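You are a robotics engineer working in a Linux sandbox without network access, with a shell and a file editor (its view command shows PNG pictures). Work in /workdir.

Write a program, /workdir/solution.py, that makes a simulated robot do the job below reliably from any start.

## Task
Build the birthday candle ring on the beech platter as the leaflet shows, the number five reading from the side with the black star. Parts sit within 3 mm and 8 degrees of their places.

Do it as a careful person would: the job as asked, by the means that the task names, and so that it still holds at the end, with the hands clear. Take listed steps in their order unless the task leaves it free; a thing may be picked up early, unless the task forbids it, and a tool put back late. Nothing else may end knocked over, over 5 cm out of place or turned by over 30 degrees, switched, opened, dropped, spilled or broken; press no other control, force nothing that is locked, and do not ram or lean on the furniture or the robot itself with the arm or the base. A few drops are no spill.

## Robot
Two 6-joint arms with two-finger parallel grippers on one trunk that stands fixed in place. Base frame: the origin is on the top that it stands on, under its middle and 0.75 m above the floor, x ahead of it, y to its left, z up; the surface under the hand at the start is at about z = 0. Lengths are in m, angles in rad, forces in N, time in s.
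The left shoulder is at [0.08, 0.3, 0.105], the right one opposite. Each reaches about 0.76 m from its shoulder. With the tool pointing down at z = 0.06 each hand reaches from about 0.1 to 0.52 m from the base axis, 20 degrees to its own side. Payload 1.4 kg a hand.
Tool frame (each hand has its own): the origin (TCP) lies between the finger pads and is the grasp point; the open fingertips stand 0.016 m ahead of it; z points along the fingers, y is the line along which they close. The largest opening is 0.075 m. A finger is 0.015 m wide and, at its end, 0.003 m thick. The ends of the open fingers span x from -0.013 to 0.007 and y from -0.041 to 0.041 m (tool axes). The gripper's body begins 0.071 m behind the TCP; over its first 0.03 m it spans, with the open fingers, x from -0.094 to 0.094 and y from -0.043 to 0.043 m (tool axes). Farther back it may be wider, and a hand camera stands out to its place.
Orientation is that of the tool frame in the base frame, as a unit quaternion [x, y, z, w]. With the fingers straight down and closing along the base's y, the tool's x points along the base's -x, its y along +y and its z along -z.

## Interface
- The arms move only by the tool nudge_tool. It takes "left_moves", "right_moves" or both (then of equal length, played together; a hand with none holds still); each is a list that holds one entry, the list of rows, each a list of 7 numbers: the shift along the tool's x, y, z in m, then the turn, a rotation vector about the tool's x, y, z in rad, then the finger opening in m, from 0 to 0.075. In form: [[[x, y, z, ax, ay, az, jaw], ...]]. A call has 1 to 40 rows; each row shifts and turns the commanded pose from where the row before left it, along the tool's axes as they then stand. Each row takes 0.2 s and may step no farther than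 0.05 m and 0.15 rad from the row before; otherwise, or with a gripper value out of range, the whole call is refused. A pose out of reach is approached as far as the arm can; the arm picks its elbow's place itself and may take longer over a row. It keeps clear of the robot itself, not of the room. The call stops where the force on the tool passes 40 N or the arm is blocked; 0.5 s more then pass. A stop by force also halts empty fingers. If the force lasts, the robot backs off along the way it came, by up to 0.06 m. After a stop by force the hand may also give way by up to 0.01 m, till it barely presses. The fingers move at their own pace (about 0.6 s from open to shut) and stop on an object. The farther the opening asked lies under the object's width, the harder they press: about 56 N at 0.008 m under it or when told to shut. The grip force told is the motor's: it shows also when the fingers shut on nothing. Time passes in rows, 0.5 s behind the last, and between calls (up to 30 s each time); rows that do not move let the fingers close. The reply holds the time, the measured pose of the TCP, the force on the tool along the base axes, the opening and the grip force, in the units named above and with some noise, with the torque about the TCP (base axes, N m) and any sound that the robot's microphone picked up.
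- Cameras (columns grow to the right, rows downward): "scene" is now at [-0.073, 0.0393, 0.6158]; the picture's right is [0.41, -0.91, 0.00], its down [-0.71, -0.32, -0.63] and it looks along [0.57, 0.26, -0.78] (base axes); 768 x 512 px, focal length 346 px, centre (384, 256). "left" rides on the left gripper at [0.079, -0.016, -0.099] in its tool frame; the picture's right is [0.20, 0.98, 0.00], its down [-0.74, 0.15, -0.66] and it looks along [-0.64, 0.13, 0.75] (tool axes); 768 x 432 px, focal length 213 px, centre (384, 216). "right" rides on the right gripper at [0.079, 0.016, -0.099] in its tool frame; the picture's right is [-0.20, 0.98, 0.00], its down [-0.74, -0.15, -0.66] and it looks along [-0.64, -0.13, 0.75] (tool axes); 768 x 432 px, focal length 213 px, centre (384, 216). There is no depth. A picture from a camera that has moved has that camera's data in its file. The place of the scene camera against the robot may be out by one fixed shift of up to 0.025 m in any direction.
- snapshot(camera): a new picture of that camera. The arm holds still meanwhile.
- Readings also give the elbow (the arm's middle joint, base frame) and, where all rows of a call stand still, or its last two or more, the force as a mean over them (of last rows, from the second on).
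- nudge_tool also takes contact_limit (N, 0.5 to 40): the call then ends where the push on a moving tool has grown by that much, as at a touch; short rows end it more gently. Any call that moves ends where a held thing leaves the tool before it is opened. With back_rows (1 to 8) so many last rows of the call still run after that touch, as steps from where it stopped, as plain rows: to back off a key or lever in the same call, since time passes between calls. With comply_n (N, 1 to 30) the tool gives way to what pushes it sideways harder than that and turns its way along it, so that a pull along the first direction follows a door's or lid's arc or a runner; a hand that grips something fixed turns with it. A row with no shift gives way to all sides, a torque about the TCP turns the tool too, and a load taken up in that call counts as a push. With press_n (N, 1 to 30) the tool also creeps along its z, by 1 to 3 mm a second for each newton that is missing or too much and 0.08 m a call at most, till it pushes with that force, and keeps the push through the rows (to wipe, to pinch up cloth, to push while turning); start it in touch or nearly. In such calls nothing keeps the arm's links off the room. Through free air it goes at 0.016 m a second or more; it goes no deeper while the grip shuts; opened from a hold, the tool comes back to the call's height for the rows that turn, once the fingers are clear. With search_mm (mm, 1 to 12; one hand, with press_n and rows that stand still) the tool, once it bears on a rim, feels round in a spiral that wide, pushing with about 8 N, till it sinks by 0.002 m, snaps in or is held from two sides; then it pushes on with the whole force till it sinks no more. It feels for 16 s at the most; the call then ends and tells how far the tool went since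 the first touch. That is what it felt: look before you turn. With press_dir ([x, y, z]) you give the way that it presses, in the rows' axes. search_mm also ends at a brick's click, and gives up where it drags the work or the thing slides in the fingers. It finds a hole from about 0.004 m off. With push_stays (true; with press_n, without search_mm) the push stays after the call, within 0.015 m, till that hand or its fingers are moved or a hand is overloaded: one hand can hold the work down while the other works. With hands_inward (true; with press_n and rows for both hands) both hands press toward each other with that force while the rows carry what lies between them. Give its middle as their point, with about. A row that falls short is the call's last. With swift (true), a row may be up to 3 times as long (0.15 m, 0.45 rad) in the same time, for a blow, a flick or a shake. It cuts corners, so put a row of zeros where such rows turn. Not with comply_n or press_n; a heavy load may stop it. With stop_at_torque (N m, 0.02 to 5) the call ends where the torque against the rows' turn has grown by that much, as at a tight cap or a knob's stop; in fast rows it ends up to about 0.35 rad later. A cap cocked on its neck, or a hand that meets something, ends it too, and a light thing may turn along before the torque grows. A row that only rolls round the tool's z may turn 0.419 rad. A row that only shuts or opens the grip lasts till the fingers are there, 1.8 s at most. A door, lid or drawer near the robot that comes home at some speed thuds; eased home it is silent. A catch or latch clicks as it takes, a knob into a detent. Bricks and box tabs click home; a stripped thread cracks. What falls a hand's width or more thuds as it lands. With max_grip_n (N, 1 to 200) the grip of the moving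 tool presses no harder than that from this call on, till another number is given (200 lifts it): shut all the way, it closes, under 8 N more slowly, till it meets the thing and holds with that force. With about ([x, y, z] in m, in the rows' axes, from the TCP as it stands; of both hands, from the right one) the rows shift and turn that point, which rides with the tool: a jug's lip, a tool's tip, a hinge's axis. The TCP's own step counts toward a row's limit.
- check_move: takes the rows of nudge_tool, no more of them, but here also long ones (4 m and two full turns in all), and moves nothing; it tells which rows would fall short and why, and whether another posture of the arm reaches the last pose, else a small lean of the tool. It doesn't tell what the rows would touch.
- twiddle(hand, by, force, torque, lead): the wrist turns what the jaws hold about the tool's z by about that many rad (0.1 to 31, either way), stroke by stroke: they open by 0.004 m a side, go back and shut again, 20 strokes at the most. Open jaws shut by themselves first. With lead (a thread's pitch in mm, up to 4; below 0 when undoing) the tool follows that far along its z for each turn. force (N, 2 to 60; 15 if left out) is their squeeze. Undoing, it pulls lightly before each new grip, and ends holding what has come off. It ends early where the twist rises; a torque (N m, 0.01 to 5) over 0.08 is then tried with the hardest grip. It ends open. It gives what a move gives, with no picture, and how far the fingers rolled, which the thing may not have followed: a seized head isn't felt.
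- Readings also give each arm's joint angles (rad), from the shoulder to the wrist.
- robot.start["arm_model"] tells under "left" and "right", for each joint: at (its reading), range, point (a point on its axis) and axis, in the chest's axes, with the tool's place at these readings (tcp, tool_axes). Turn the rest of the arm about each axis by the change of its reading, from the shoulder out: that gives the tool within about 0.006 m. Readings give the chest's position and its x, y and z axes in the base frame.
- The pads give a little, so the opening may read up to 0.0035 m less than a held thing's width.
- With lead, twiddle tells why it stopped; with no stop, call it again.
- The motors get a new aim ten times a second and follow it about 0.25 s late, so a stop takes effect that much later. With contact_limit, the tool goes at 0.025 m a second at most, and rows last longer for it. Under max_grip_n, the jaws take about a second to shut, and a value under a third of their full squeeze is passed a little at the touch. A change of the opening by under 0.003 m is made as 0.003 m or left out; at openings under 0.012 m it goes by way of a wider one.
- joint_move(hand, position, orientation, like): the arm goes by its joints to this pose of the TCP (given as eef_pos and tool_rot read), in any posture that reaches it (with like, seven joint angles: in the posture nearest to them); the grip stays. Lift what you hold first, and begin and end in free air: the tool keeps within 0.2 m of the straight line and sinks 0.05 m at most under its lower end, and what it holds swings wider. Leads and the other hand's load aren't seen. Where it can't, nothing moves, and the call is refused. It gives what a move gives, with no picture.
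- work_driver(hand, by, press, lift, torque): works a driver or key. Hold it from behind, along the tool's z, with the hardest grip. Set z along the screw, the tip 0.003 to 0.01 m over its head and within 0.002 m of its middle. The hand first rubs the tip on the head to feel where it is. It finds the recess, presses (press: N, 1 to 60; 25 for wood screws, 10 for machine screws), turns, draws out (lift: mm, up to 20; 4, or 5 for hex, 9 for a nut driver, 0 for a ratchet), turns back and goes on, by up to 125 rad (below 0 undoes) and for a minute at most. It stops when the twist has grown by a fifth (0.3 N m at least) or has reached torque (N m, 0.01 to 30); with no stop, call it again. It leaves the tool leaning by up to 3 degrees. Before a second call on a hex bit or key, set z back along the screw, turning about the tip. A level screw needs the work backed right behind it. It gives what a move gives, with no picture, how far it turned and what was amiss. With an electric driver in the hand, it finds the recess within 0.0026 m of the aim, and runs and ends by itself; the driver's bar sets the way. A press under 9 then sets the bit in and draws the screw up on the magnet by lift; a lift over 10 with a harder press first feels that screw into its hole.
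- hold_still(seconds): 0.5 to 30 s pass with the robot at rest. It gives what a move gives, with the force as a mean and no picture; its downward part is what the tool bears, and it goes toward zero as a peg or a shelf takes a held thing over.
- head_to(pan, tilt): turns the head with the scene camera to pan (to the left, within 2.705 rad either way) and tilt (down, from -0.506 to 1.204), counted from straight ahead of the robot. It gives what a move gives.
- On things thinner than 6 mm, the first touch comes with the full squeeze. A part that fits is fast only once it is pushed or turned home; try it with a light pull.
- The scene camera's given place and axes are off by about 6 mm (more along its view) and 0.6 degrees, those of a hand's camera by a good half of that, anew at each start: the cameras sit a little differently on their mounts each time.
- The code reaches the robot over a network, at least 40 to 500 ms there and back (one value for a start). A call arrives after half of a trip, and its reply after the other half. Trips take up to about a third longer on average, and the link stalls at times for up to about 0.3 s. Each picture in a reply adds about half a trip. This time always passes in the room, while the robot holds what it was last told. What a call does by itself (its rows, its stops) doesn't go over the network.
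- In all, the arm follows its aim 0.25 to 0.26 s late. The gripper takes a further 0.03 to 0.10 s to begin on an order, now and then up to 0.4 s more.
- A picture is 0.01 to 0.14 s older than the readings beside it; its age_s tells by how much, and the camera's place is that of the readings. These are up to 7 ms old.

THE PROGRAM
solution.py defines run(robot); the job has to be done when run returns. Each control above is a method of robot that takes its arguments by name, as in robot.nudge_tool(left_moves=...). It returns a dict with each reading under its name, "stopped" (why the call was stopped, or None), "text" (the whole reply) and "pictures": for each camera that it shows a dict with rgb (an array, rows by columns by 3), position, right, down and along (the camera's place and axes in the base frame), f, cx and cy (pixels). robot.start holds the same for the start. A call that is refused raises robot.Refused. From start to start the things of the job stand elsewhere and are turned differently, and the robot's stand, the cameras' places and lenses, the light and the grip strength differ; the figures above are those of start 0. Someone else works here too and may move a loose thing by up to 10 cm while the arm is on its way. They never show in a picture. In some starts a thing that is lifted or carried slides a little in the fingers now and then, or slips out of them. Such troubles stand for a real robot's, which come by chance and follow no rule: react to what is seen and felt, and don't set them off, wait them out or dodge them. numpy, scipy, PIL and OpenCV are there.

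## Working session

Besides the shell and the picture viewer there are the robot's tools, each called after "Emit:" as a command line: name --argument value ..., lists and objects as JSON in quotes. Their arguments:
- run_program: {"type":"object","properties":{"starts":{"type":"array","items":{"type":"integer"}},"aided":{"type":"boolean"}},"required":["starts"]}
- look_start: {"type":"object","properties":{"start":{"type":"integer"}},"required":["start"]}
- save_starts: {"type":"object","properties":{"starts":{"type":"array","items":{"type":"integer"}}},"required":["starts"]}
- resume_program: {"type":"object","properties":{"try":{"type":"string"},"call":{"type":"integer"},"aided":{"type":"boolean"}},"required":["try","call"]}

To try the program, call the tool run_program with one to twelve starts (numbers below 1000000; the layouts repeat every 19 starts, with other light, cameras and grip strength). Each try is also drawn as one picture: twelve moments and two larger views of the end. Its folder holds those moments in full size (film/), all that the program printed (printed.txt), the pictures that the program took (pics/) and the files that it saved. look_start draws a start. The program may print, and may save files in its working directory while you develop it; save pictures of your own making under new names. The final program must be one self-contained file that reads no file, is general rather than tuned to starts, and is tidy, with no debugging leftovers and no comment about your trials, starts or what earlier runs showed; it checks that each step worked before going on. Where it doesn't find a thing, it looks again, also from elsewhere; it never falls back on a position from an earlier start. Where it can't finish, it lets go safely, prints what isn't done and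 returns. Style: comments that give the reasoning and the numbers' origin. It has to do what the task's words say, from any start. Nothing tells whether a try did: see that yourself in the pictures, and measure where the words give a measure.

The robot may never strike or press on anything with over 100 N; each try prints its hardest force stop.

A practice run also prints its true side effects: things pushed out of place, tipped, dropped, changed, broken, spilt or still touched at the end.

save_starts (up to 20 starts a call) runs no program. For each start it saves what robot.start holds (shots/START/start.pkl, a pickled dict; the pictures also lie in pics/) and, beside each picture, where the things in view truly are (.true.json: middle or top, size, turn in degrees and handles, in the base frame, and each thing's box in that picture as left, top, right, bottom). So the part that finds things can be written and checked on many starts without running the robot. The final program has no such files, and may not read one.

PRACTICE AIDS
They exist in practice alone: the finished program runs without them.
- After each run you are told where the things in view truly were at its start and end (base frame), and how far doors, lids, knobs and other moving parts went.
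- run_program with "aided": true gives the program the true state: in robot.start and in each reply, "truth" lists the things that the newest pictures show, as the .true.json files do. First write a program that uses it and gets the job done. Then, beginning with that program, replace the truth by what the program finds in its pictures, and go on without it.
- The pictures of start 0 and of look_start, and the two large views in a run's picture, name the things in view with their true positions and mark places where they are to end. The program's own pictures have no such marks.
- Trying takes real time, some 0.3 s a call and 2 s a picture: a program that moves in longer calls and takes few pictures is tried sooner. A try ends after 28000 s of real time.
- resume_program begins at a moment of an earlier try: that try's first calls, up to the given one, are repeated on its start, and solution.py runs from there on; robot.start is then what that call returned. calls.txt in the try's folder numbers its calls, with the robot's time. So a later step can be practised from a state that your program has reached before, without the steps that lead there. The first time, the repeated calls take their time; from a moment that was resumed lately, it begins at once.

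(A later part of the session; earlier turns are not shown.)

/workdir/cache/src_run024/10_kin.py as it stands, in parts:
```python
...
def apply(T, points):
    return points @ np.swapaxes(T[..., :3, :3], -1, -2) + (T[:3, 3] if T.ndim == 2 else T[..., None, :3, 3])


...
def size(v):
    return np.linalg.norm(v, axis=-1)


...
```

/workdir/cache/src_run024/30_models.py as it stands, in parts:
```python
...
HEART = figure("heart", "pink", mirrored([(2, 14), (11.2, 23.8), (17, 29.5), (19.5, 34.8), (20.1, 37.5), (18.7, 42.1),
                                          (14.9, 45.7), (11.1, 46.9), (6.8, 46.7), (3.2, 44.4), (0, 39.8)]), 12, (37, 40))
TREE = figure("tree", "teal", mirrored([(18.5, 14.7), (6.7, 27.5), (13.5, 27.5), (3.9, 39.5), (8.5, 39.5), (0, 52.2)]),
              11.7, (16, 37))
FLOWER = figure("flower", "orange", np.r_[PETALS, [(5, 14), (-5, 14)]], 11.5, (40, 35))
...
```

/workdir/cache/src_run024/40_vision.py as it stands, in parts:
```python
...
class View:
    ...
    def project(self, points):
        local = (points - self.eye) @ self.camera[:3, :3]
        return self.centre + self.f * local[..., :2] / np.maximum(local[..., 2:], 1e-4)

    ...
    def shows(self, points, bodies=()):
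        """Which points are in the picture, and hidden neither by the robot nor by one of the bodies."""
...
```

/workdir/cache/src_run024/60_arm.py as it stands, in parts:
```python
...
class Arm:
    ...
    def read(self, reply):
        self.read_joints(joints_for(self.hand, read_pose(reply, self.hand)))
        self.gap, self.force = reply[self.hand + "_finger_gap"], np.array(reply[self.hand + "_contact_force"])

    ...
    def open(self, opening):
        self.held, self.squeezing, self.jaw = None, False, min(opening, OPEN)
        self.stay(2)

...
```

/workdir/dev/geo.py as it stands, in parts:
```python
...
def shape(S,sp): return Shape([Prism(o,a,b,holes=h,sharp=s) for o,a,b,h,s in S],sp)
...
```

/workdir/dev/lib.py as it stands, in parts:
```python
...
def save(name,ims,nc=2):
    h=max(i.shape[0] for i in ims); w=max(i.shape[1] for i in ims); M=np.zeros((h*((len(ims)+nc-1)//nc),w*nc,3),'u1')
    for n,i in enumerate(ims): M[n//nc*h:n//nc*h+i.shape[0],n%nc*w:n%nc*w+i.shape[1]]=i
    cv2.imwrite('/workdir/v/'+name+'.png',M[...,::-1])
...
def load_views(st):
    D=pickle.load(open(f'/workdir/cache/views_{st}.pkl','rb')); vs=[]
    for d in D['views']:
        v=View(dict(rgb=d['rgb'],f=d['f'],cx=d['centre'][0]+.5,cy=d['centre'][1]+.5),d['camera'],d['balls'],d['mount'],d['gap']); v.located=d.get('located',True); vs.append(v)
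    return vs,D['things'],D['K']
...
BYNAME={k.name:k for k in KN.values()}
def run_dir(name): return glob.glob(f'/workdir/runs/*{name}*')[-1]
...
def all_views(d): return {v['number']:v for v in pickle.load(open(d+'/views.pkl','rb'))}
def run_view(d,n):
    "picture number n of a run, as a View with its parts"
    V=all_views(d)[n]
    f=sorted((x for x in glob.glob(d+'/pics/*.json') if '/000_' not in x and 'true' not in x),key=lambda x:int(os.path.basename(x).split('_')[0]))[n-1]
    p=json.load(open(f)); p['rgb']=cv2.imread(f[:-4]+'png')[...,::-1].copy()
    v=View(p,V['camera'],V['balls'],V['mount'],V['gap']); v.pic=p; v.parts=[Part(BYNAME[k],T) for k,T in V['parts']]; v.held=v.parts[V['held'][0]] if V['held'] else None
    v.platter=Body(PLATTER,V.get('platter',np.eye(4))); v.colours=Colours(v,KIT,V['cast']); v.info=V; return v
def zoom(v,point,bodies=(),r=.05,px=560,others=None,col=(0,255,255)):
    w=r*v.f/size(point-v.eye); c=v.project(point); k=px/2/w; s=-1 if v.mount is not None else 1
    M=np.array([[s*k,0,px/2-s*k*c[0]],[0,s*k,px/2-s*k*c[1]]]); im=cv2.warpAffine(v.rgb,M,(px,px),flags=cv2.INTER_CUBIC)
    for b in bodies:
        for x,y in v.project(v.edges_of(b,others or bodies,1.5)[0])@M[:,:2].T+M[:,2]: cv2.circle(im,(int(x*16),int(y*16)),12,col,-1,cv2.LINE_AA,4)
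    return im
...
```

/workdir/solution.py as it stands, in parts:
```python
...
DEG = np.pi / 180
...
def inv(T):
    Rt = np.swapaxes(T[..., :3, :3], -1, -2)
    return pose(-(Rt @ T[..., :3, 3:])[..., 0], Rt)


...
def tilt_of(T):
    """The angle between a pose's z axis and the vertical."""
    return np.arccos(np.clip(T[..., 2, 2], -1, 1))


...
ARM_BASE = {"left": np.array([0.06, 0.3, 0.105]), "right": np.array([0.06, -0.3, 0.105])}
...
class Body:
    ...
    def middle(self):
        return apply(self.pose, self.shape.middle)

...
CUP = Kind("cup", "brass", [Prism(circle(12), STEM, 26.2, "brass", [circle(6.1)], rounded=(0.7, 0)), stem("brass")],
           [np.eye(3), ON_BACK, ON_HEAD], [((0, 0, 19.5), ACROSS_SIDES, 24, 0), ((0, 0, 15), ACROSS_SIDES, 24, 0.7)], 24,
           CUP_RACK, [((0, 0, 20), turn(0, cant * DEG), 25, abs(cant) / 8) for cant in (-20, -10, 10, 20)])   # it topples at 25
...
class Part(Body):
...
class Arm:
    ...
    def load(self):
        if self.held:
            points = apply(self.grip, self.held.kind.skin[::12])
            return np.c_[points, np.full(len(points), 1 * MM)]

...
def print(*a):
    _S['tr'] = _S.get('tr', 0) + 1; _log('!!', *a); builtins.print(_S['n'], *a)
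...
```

```bash
cd /workdir; for s in 193 195 196; do echo == $s; awk '/^DROP/{on=1} on' runs/025_start$s/log.txt | grep -E "^(DROP|TAKE|!!|  found|  still missing \['|PUT top|PUT rack)" | sed -e 's/ cpu.*//' -e 's/leaflet.*//' | cut -c1-135 | uniq | awk '{k=$1 $2; if (k==p) {c++} else c=0; p=k; if (c<2) print}' | head -60; done
```

```text
== 193
DROP flower [-127.5 -301.7   47.2]
!! flower at 157.5 degrees: dropped
  found flower [-126.8 -302.    46.1] tilt 0 yaw 1 sup 0.70 paint 0.83 None
TAKE flower [-126.8 -302.    46.1] -> flower at 157.5 degrees left cost 1.4 tooltilt 15 spot [-2.   0.   8.5] grip [ 0.  0. 36.]
TAKE tree [-132.  -243.    37.2] -> tree at -112.5 degrees left cost 0.9 tooltilt 0 spot [-2.   0.   8.5] grip [ 0.  0. 36.]
DROP tree [-132.7 -233.7   47.7]
!! tree at -112.5 degrees: dropped
  still missing ['tree'] 
  found tree [-132.4 -250.1   41.9] tilt 35 yaw -180 sup 0.73 paint 0.75 None
TAKE tree [-132.4 -250.1   41.9] -> tree at -112.5 degrees left cost 1.8 tooltilt 12 spot [-2.   0.   8.5] grip [ 0.  0. 36.]
TAKE heart [  71.1 -136.    34.4] -> heart at 112.5 degrees left cost 0.9 tooltilt 0 spot [-3.  0.  3.] grip [ 0.  0. 36.]
DROP heart [  66.1 -145.4   57.9]
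!! heart at 112.5 degrees: dropped
  found heart [  66.9 -145.3   34.5] tilt 0 yaw 85 sup 0.77 paint 0.70 None
TAKE heart [  66.9 -145.3   34.5] -> heart at 112.5 degrees left cost 1.5 tooltilt 15 spot [-2.   0.   8.5] grip [ 0.  0. 36.]
TAKE candle [ -65.9 -183.8   48.6] -> candle in the cup at 22.5 degrees left cost 0.8 tooltilt 15 spot [-3.  0.  3.] grip [ 0.  0. 38.]
DROP candle [ -72.2 -173.    61.8]
!! candle in the cup at 22.5 degrees: dropped
  found candle [ -65.6 -184.4   48.5] tilt 1 yaw -1 sup 0.52 paint 0.46 None
TAKE candle [ -66.2 -271.9   48.6] -> candle in the cup at 22.5 degrees left cost 0.8 tooltilt 15 spot [-3.  0.  3.] grip [ 0.  0. 38.]
  found candle [ -71.1 -174.1   64.7] tilt 0 yaw -1 sup 0.66 paint 0.73 None
TAKE candle [ -66.  -316.    48.6] -> candle in the cup at -22.5 degrees left cost 0.8 tooltilt 15 spot [-3.  0.  3.] grip [ 0.  0. 38.
DROP candle [ -58.8 -318.3   42.8]
!! candle in the cup at -22.5 degrees: dropped
  found candle [ -96.6 -311.6   31. ] tilt 98 yaw 179 sup 0.69 paint 0.55 None
TAKE candle [ -71.1 -174.1   64.7] -> candle in the cup at -22.5 degrees left cost 0.8 tooltilt 15 spot [-3.  0.  3.] grip [ 0.  0. 38.
TAKE candle [ -66.1 -227.9   48.6] -> candle in the cup at 67.5 degrees left cost 0.8 tooltilt 15 spot [-3.  0.  3.] grip [ 0.  0. 38.]
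DROP candle [ -68.9 -232.    43.1]
!! candle in the cup at 67.5 degrees: dropped
  found candle [ -69.  -195.7   33. ] tilt 90 yaw 94 sup 0.77 paint 0.48 None
TAKE candle [ -65.8 -139.8   48.5] -> candle in the cup at 67.5 degrees left cost 0.8 tooltilt 15 spot [-3.  0.  3.] grip [ 0.  0. 38.]
TAKE candle [ -96.6 -311.6   31. ] -> candle in the cup at -67.5 degrees left cost 4.7 tooltilt 58 spot [ 0.   0.  11.5] grip [ 0.  0. 
== 195
DROP flower [-136.7 -313.    63.9]
!! flower at 157.5 degrees: dropped
  found flower [-105.1 -316.    27.5] tilt 115 yaw 169 sup 0.70 paint 0.56 None
TAKE flower [-105.1 -316.    27.5] -> top left cost 19.2 tooltilt 13 spot [ 1.   0.  13.5] grip [ 0.  0. 40.]
PUT top [-254.9  170.    12.6] rim 12.6
!! flower at 157.5 degrees: there is no free way for the left arm
PUT top [-127.9 -315.9   38.1] rim 38.1
TAKE flower [-103.6 -315.7   29.1] -> top left cost 18.9 tooltilt 8 spot [ 1.   0.  13.5] grip [ 0.  0. 40.]
PUT top [-205.1  170.    12.6] rim 12.6
!! flower at 157.5 degrees: there is no free way for the left arm
PUT top [-126.3 -315.8   39.7] rim 39.7
PUT top [-222.4 -337.6   12.6] rim 12.6
TAKE flower [-241.2 -319.9    9.5] -> top left cost 17.5 tooltilt 1 spot [ 1.   0.  13.5] grip [ 0.  0. 40.]
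PUT top [-230.   194.9   12.6] rim 12.6
TAKE flower [-228.5  169.3    9.6] -> flower at 157.5 degrees left cost 8.2 tooltilt 30 spot [ 1.   0.  13.5] grip [ 0.  0. 40.]
TAKE tree [ 172.  -256.7   26.1] -> tree at -112.5 degrees left cost 0.9 tooltilt 0 spot [-2.   0.   8.5] grip [ 0.  0. 36.]
DROP tree [ 176.9 -256.8   34.7]
!! tree at -112.5 degrees: dropped
  found tree [ 191.  -305.1    9.5] tilt 97 yaw 116 sup 0.55 paint 0.66 None
!! tree at -112.5 degrees: the hands can't get at the tree
  found tree [ 191.9 -305.2    9.5] tilt 100 yaw 164 sup 0.70 paint 0.71 None
!! tree at -112.5 degrees: the hands can't get at the tree
  found tree [ 191.5 -304.8    9.6] tilt 97 yaw 116 sup 0.49 paint 0.59 None
!! tree at -112.5 degrees: the hands can't get at the tree
  found tree [ 191.4 -305.1    9.5] tilt 97 yaw 115 sup 0.52 paint 0.58 None
!! tree at -112.5 degrees: the hands can't get at the tree
  found tree [ 191.2 -305.     9.4] tilt 97 yaw 116 sup 0.58 paint 0.57 None
!! tree at -112.5 degrees: the hands can't get at the tree
  found tree [ 191.3 -305.4    9.4] tilt 97 yaw 116 sup 0.55 paint 0.55 None
!! tree at -112.5 degrees: the hands can't get at the tree
  found tree [ 191.1 -304.9    9.4] tilt 97 yaw 117 sup 0.49 paint 0.57 None
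!! tree at -112.5 degrees: the hands can't get at the tree
  found tree [ 191.2 -305.1    9.5] tilt 97 yaw 115 sup 0.52 paint 0.56 None
!! not done: tree at -112.5 degrees, heart at 112.5 degrees, candle in the cup at 22.5 degrees, candle in the cup at -22.5 degrees, can
== 196
DROP flower [-120.9 -320.2   63.7]
!! flower at 157.5 degrees: dropped
  found flower [-120.6 -321.7   46. ] tilt 0 yaw 1 sup 0.65 paint 0.80 None
TAKE flower [-120.6 -321.7   46. ] -> flower at 157.5 degrees left cost 1.4 tooltilt 15 spot [-2.   0.   8.5] grip [ 0.  0. 36.]
TAKE tree [  71.9 -182.9   37. ] -> tree at -112.5 degrees left cost 0.9 tooltilt 0 spot [-2.   0.   8.5] grip [ 0.  0. 36.]
DROP tree [  71.4 -167.6   52. ]
!! tree at -112.5 degrees: dropped
  found tree [  72.7 -167.8   37.2] tilt 0 yaw 25 sup 0.74 paint 0.54 None
TAKE tree [  72.7 -167.8   37.2] -> tree at -112.5 degrees left cost 1.4 tooltilt 15 spot [-2.   0.   8.5] grip [ 0.  0. 27.]
TAKE heart [-131.9 -169.9   34.7] -> heart at 112.5 degrees left cost 0.9 tooltilt 0 spot [-3.  0.  3.] grip [ 0.  0. 36.]
DROP heart [-134.6 -171.8   42.6]
!! heart at 112.5 degrees: dropped
  found heart [-102.  -158.2   20.6] tilt 97 yaw -105 sup 0.63 paint 0.91 None
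!! heart at 112.5 degrees: the hands can't get at the heart
  found heart [-101.9 -158.2   20.7] tilt 97 yaw -105 sup 0.68 paint 0.98 None
!! heart at 112.5 degrees: the hands can't get at the heart
  found heart [-102.  -158.1   20.7] tilt 97 yaw -105 sup 0.66 paint 0.98 None
!! heart at 112.5 degrees: the hands can't get at the heart
  found heart [-101.9 -158.1   20.7] tilt 97 yaw -105 sup 0.72 paint 0.97 None
!! heart at 112.5 degrees: the hands can't get at the heart
  found heart [-102.1 -158.3   21.4] tilt 100 yaw -101 sup 0.71 paint 0.97 None
!! heart at 112.5 degrees: the hands can't get at the heart
  found heart [-102.  -158.1   20.7] tilt 97 yaw -105 sup 0.67 paint 0.98 None
!! heart at 112.5 degrees: the hands can't get at the heart
  found heart [-101.9 -158.3   20.7] tilt 97 yaw -105 sup 0.68 paint 0.97 None
!! heart at 112.5 degrees: the hands can't get at the heart
  found heart [-101.9 -158.1   20.6] tilt 97 yaw -105 sup 0.69 paint 0.97 None
!! not done: heart at 112.5 degrees, candle in the cup at 22.5 degrees, candle in the cup at -22.5 degrees, candle in the cup at 67.5 d
```

```bash
cd /workdir; awk '/^DROP tree/{on=1} /^DROP heart/{on=0} on' runs/025_start193/log.txt | grep -E "^(DROP|TAKE|!!|SEARCH|  found|  still|PUT|LOSE|  seated)" | sed -e 's/leaflet.*cpu/cpu/' | cut -c1-135 | uniq -c | head -50; cat > dev/h4.py <<'E'
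exec(open('/workdir/dev/lib.py').read())
import re
ims=[]
for run,kind,pt in (('025_start196',HEART,(-.102,-.158,.02)),('025_start195',TREE,(.191,-.305,.01)),('025_start195',FLOWER,(-.105,-.316,.027))):
    d=run_dir(run); V=all_views(d); pt=np.array(pt); c=[]
    for n,x in V.items():
        if x['mount'] is not None and not x['held'] and any(k==kind.name and size(apply(T,kind.shape.middle)-pt)<.008 for k,T in x['parts']) or (x['mount'] is not None and not any(k==kind.name for k,T in x['parts']) and n>60):
            c.append((size(x['camera'][:3,3]-pt),n))
    out=[]
    for _,n in sorted(c):
        v=run_view(d,n)
        if v.shows(pt[None])[0] and v.colours[kind.paint][tuple(v.project(pt).astype(int)[::-1])]>.2: out.append(zoom(v,pt,[],r=.07,px=300))
        if len(out)==2: break
    ims+=out
save('z',ims,3)
E
python3 dev/h4.py
```

```text
      1 DROP tree [-132.7 -233.7   47.7]
      1 LOSE tree [-132.8 -233.8   73.8] None
      1 !! tree at -112.5 degrees: dropped
      1 SEARCH ['tree']
      1   still missing ['tree'] cpu 47
      1 SEARCH ['tree']
      1   still missing ['tree'] cpu 35
      1 SEARCH ['tree']
      1   still missing ['tree'] cpu 41
      1 SEARCH ['tree']
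      1   still missing ['tree'] cpu 36
      1 SEARCH ['tree']
      1   still missing ['tree'] cpu 38
      1 SEARCH ['tree']
      1   still missing ['tree'] cpu 49
      1 SEARCH ['tree']
      1   still missing ['tree'] cpu 44
      1 SEARCH ['tree']
      1   still missing ['tree'] cpu 36
      1 SEARCH ['tree']
      1   still missing ['tree'] cpu 39
      1 SEARCH ['tree']
      1   still missing ['tree'] cpu 32
      1 SEARCH ['tree']
      1   found tree [-132.4 -250.1   41.9] tilt 35 yaw -180 sup 0.73 paint 0.75 None
      1   still missing [] cpu 22
      1 TAKE tree [-132.4 -250.1   41.9] -> tree at -112.5 degrees left cost 1.8 tooltilt 12 spot [-2.   0.   8.5] grip [ 0.  0. 36.] cpu 557
      1 PUT tree at -112.5 degrees [-31.4 -77.4  37.2] rim 47.2
      1   seated tree True sup 0.81 n 157 [-0.4  0.1  0.7] [0.2 0.  1.4]
      1 TAKE heart [  71.1 -136.    34.4] -> heart at 112.5 degrees left cost 0.9 tooltilt 0 spot [-3.  0.  3.] grip [ 0.  0. 36.] cpu 561
```

View /workdir/v/z.png

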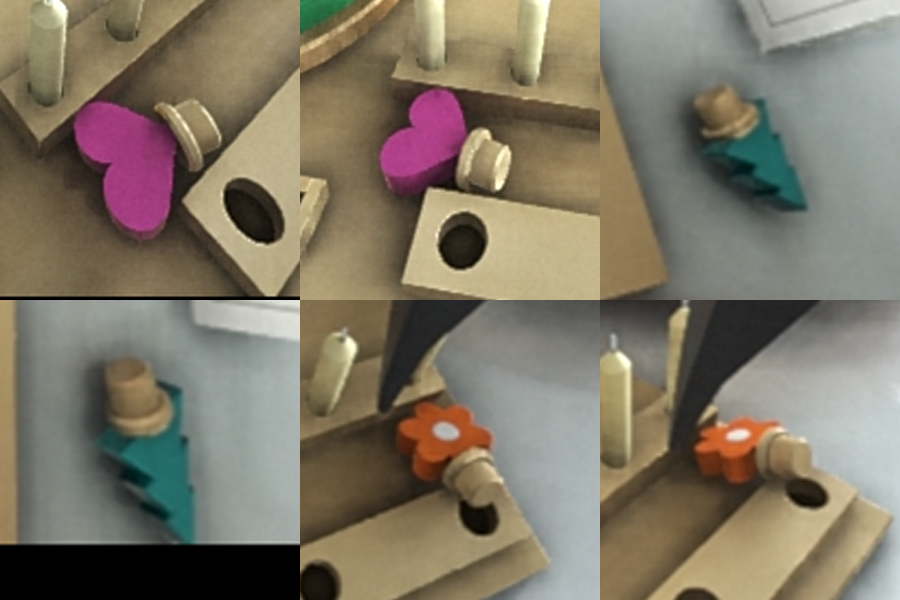

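```bash
cd /workdir
awk '/^DROP flower/{on=1} /no free way/{c++} on&&c<1' runs/025_start195/log.txt | tail -12 | cut -c1-170; grep -B12 "no free way" runs/024_start205/log.txt | cut -c1-170 | tail -13; cat dev/t10.py; python3 - <<'E'
exec(open('/workdir/dev/lib.py').read())
for st in range(19,38):
    P=[Part(BYNAME[k],T) for k,T in pickle.load(open(f'cache/parts_{st}.pkl','rb'))]; vs,th,K=load_views(st); b=apply(inv(K),np.array([ARM_BASE['left']]))[0]
    print(st%19,'L',(b[:2]*1e3).round(),'; '.join('%s %d %d t%d'%(p.kind.name[:5],*(p.middle[:2]*1e3),tilt_of(p.pose)/DEG) for p in P if p.kind not in QUARTERS and not any(size((p.pose-s)[:3,3])<.004 for s in p.kind.seats) and (p.kind is not CUP or p.middle[0]>-.08)))
E
```

```text
  still missing [] leaflet [219. -61.] dish [ 108.5 -571. ] cpu 26
TAKE flower [-105.1 -316.    27.5] -> top left cost 19.2 tooltilt 13 spot [ 1.   0.  13.5] grip [ 0.  0. 40.] cpu 124
   c411 t720 l rows33  tool[-101.3 -319.1   71.9] gap46.1 F[-1.   0.   2.6]  
  look c412 p90 sup0.78 n749 blur1.23 trim [-1.9  0.3 -0.9] [ 0.1  0.1 -0.3] cpu0.3 
  easure flower [-0.1 -0.3  0. ] [ 0.3 -2.3 -0.2] sup 0.64 0.66 0.52 0.51 0.57 0.42 0.64 0.65 0.53 0.50 0.57 0.43 n 163 at [-127.9 -315.9   38.1] tilt 112.6
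   c413 t722 l rows1  tool[ -95.6 -320.3   68.5] gap46.1 F[ 1.1 -1.6  1.8]  
   c414 t724 l rows7 {'contact_limit': 10} tool[ -95.6 -316.6   34.9] gap46.1 F[-0.3  1.   2.7]  
   c415 t726 l rows3 {'max_grip_n': 60} tool[ -95.4 -316.7   34.6] gap35.3 F[-0.1 -1.7  2.2]  
  look c416 p91 sup0.66 n702 blur1.21 trim [-1.   1.3 -1.2] [ 0.2  0.2 -0.1] cpu0.3 
  STAND   flower [0.5 1.9 0.2] [0.5 0.  0.2] sup 0.33 0.33 n 173 at [-127.4 -314.    38.3] tilt 112.6
   c417 t729 l rows5  tool[ -93.7 -314.6   57.8] foot[-126.2 -313.6   61.4] gap35.3 F[-0.5  0.1 -2.8]  
PUT top [-254.9  170.    12.6] rim 12.6
  look c446 p91 sup0.92 n449 blur0.95 trim [ 0.1  0.9 -1.6] [ 0.3 -0.3  0. ] cpu0.2 
  air   heart [-0. -0. -0.] [-0.  0.  0.] sup 0.86 0.86 n 65 at [-239.3 -319.6    1.3] tilt 0.2
  PUSH off(tool x,y) -0.73 -0.40 h 1.3 rot [-0.1 -0.2  0.1]
   c447 t613 l rows6 {'press_n': 7} tool[-244.6 -319.9   42.9] foot[-233.5 -319.6   -1.6] gap11.1 F[-1.8 -0.8  6.2]  
   c448 t613 l rows1  tool[-244.5 -320.1   43.1] foot[-233.4 -319.9   -1.4] gap11.1 F[-0.1  1.7  3.7]  
  PUSHED True off(tool x,y) -6.57 -0.17 h -1.4 rot [ 0.3 -2.3 -0.7]
RELEASE held-home [ 6.6  0.1 -1.4] [ 0.3 -2.3 -0.7]
   c449 t614 l rows2  tool[-246.7 -320.8   39.2] gap23.0 F[ 0.   0.  -0.7]  
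   c450 t616 l rows4  tool[-247.9 -321.4   66.5] gap23.0 F[-1.7 -0.7 -2.4]  
  look c451 p92 sup0.88 n584 blur0.99 trim [ 0.2  0.8 -1.5] [ 0.3 -0.2  0.1] cpu0.2 
  easure heart [ 6.5  0.5 -0.1] [ 0.   0.  -0.6] sup 0.63 0.69 0.82 0.82 0.90 0.88 0.83 0.82 n 81 at [-233.5 -319.5   -0.1] tilt 0.0
TAKE heart [-233.5 -319.5   23.4] -> heart at 112.5 degrees left cost 0.9 tooltilt 0 spot [-3.  0.  3.] grip [ 0.  0. 36.] cpu 117
!! heart at 112.5 degrees: there is no free way for the left arm
# offline planning of the whole job
exec(open('/workdir/dev/lib.py').read())
def offline_cell(st):
    vs,things,K=load_views(st); cell=Cell(Replay(st)); cell.base=cell.stand=inv(K); cell.floor=0; byname={k.name:k for k in KN.values()}
    for a in cell.arms: a.calibration=Calibration(a.hand,cell.base)
    cell.parts=[Part(byname[n],T) for n,T in pickle.load(open(f'cache/parts_{st}.pkl','rb'))]
    if st==26 and sum(p.kind is CUP for p in cell.parts)<5: cell.parts.append(Part(CUP,level(-.179,.331)))
    cell.dish=Body(DISH,pickle.load(open(f'cache/dish_{st}.pkl','rb'))); cell.leaflet=Body(LEAFLET,pickle.load(open(f'cache/leaf_{st}.pkl','rb'))); cell.working=min(cell.arms,key=lambda a:size(apply(cell.base,ARM_BASE[a.hand]))); return cell
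def play(cell,places):
    o=[]
    for place in places:
        for k in range(6):
            C=[p for p in cell.parts if p.kind is place.kind and not p.place]; old=list(cell.parts)
            try: pl=choose(cell,place)
            except Trouble: cell.parts=old; o.append(place.kind.name[:3]+':NONE'); p=C[0]; break
            p=pl.part; cell.working=pl.arm; pl.arm.pictures=9; p.pose=pl.place.pose
            o.append('%s%s%.1f%s'%(p.kind.name[:3],pl.arm.hand[0].upper(),pl.cost,'' if pl.place is place else '>'+pl.place.name))
            if pl.place is place: break
        else: o.append('LOOP'); p=C[0]
        p.pose=place.pose; p.place=place; place.part=p
    return o
if __name__=='__main__':
  for st in map(int,sys.argv[1:]):
    cell=offline_cell(st); t=time.time(); o=play(cell,cell.places)
    print(st,' '.join(o),round(time.time()-t),flush=True)
0 L [-250.  149.] five 176 -183 t56
1 L [-240. -145.] heart 184 -277 t0
2 L [-256.  -62.] flowe -106 -298 t0
3 L [-240.  -45.] five -220 192 t0; heart 70 -135 t0; cup 161 31 t89
4 L [-251.  -52.] five -153 125 t0; flowe -104 -290 t0
5 L [-240. -145.] tree 172 -256 t0
6 L [-258.  -64.] tree 72 -183 t0
7 L [-240.  255.] cup 171 -48 t90
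8 L [-240. -145.] heart 155 -120 t0
9 L [-247.  -49.] five -193 197 t0
10 L [-240.  -45.] five -102 -173 t0; heart 165 -255 t0
11 L [-247. -152.] 
12 L [-260.  -71.] five 65 -139 t0; flowe -109 -310 t0
13 L [-240.  -45.] five 117 -139 t0; flowe -99 -309 t0
14 L [-240. -145.] 
15 L [-245. -151.] 
16 L [-240.  -45.] five -229 128 t0; cup 159 -14 t0
17 L [-251.  -55.] five 138 -152 t0; flowe -2 -295 t0
18 L [-240.  -45.] five -210 151 t0
```

```bash
cd /workdir; ls; wc -l src/*; cat dev/build.sh
```

```text
cache
dev
pics
runs
shots
solution.py
src
start0
v
   175 src/10_kin.py
   195 src/20_shapes.py
   265 src/30_models.py
   220 src/40_vision.py
   261 src/45_finding.py
    84 src/50_calibration.py
   233 src/60_arm.py
   295 src/65_cell.py
   149 src/70_planning.py
   421 src/80_handling.py
    11 src/90_run.py
  2309 total
cd /workdir; if [ "$1" = clean ]; then cat src/*.py > solution.py; else cat src/*.py dev/debug.py > solution.py; fi; python3 -c "import ast;ast.parse(open('solution.py').read())"; python3 -m pyflakes solution.py 2>/dev/null; wc -l solution.py
```

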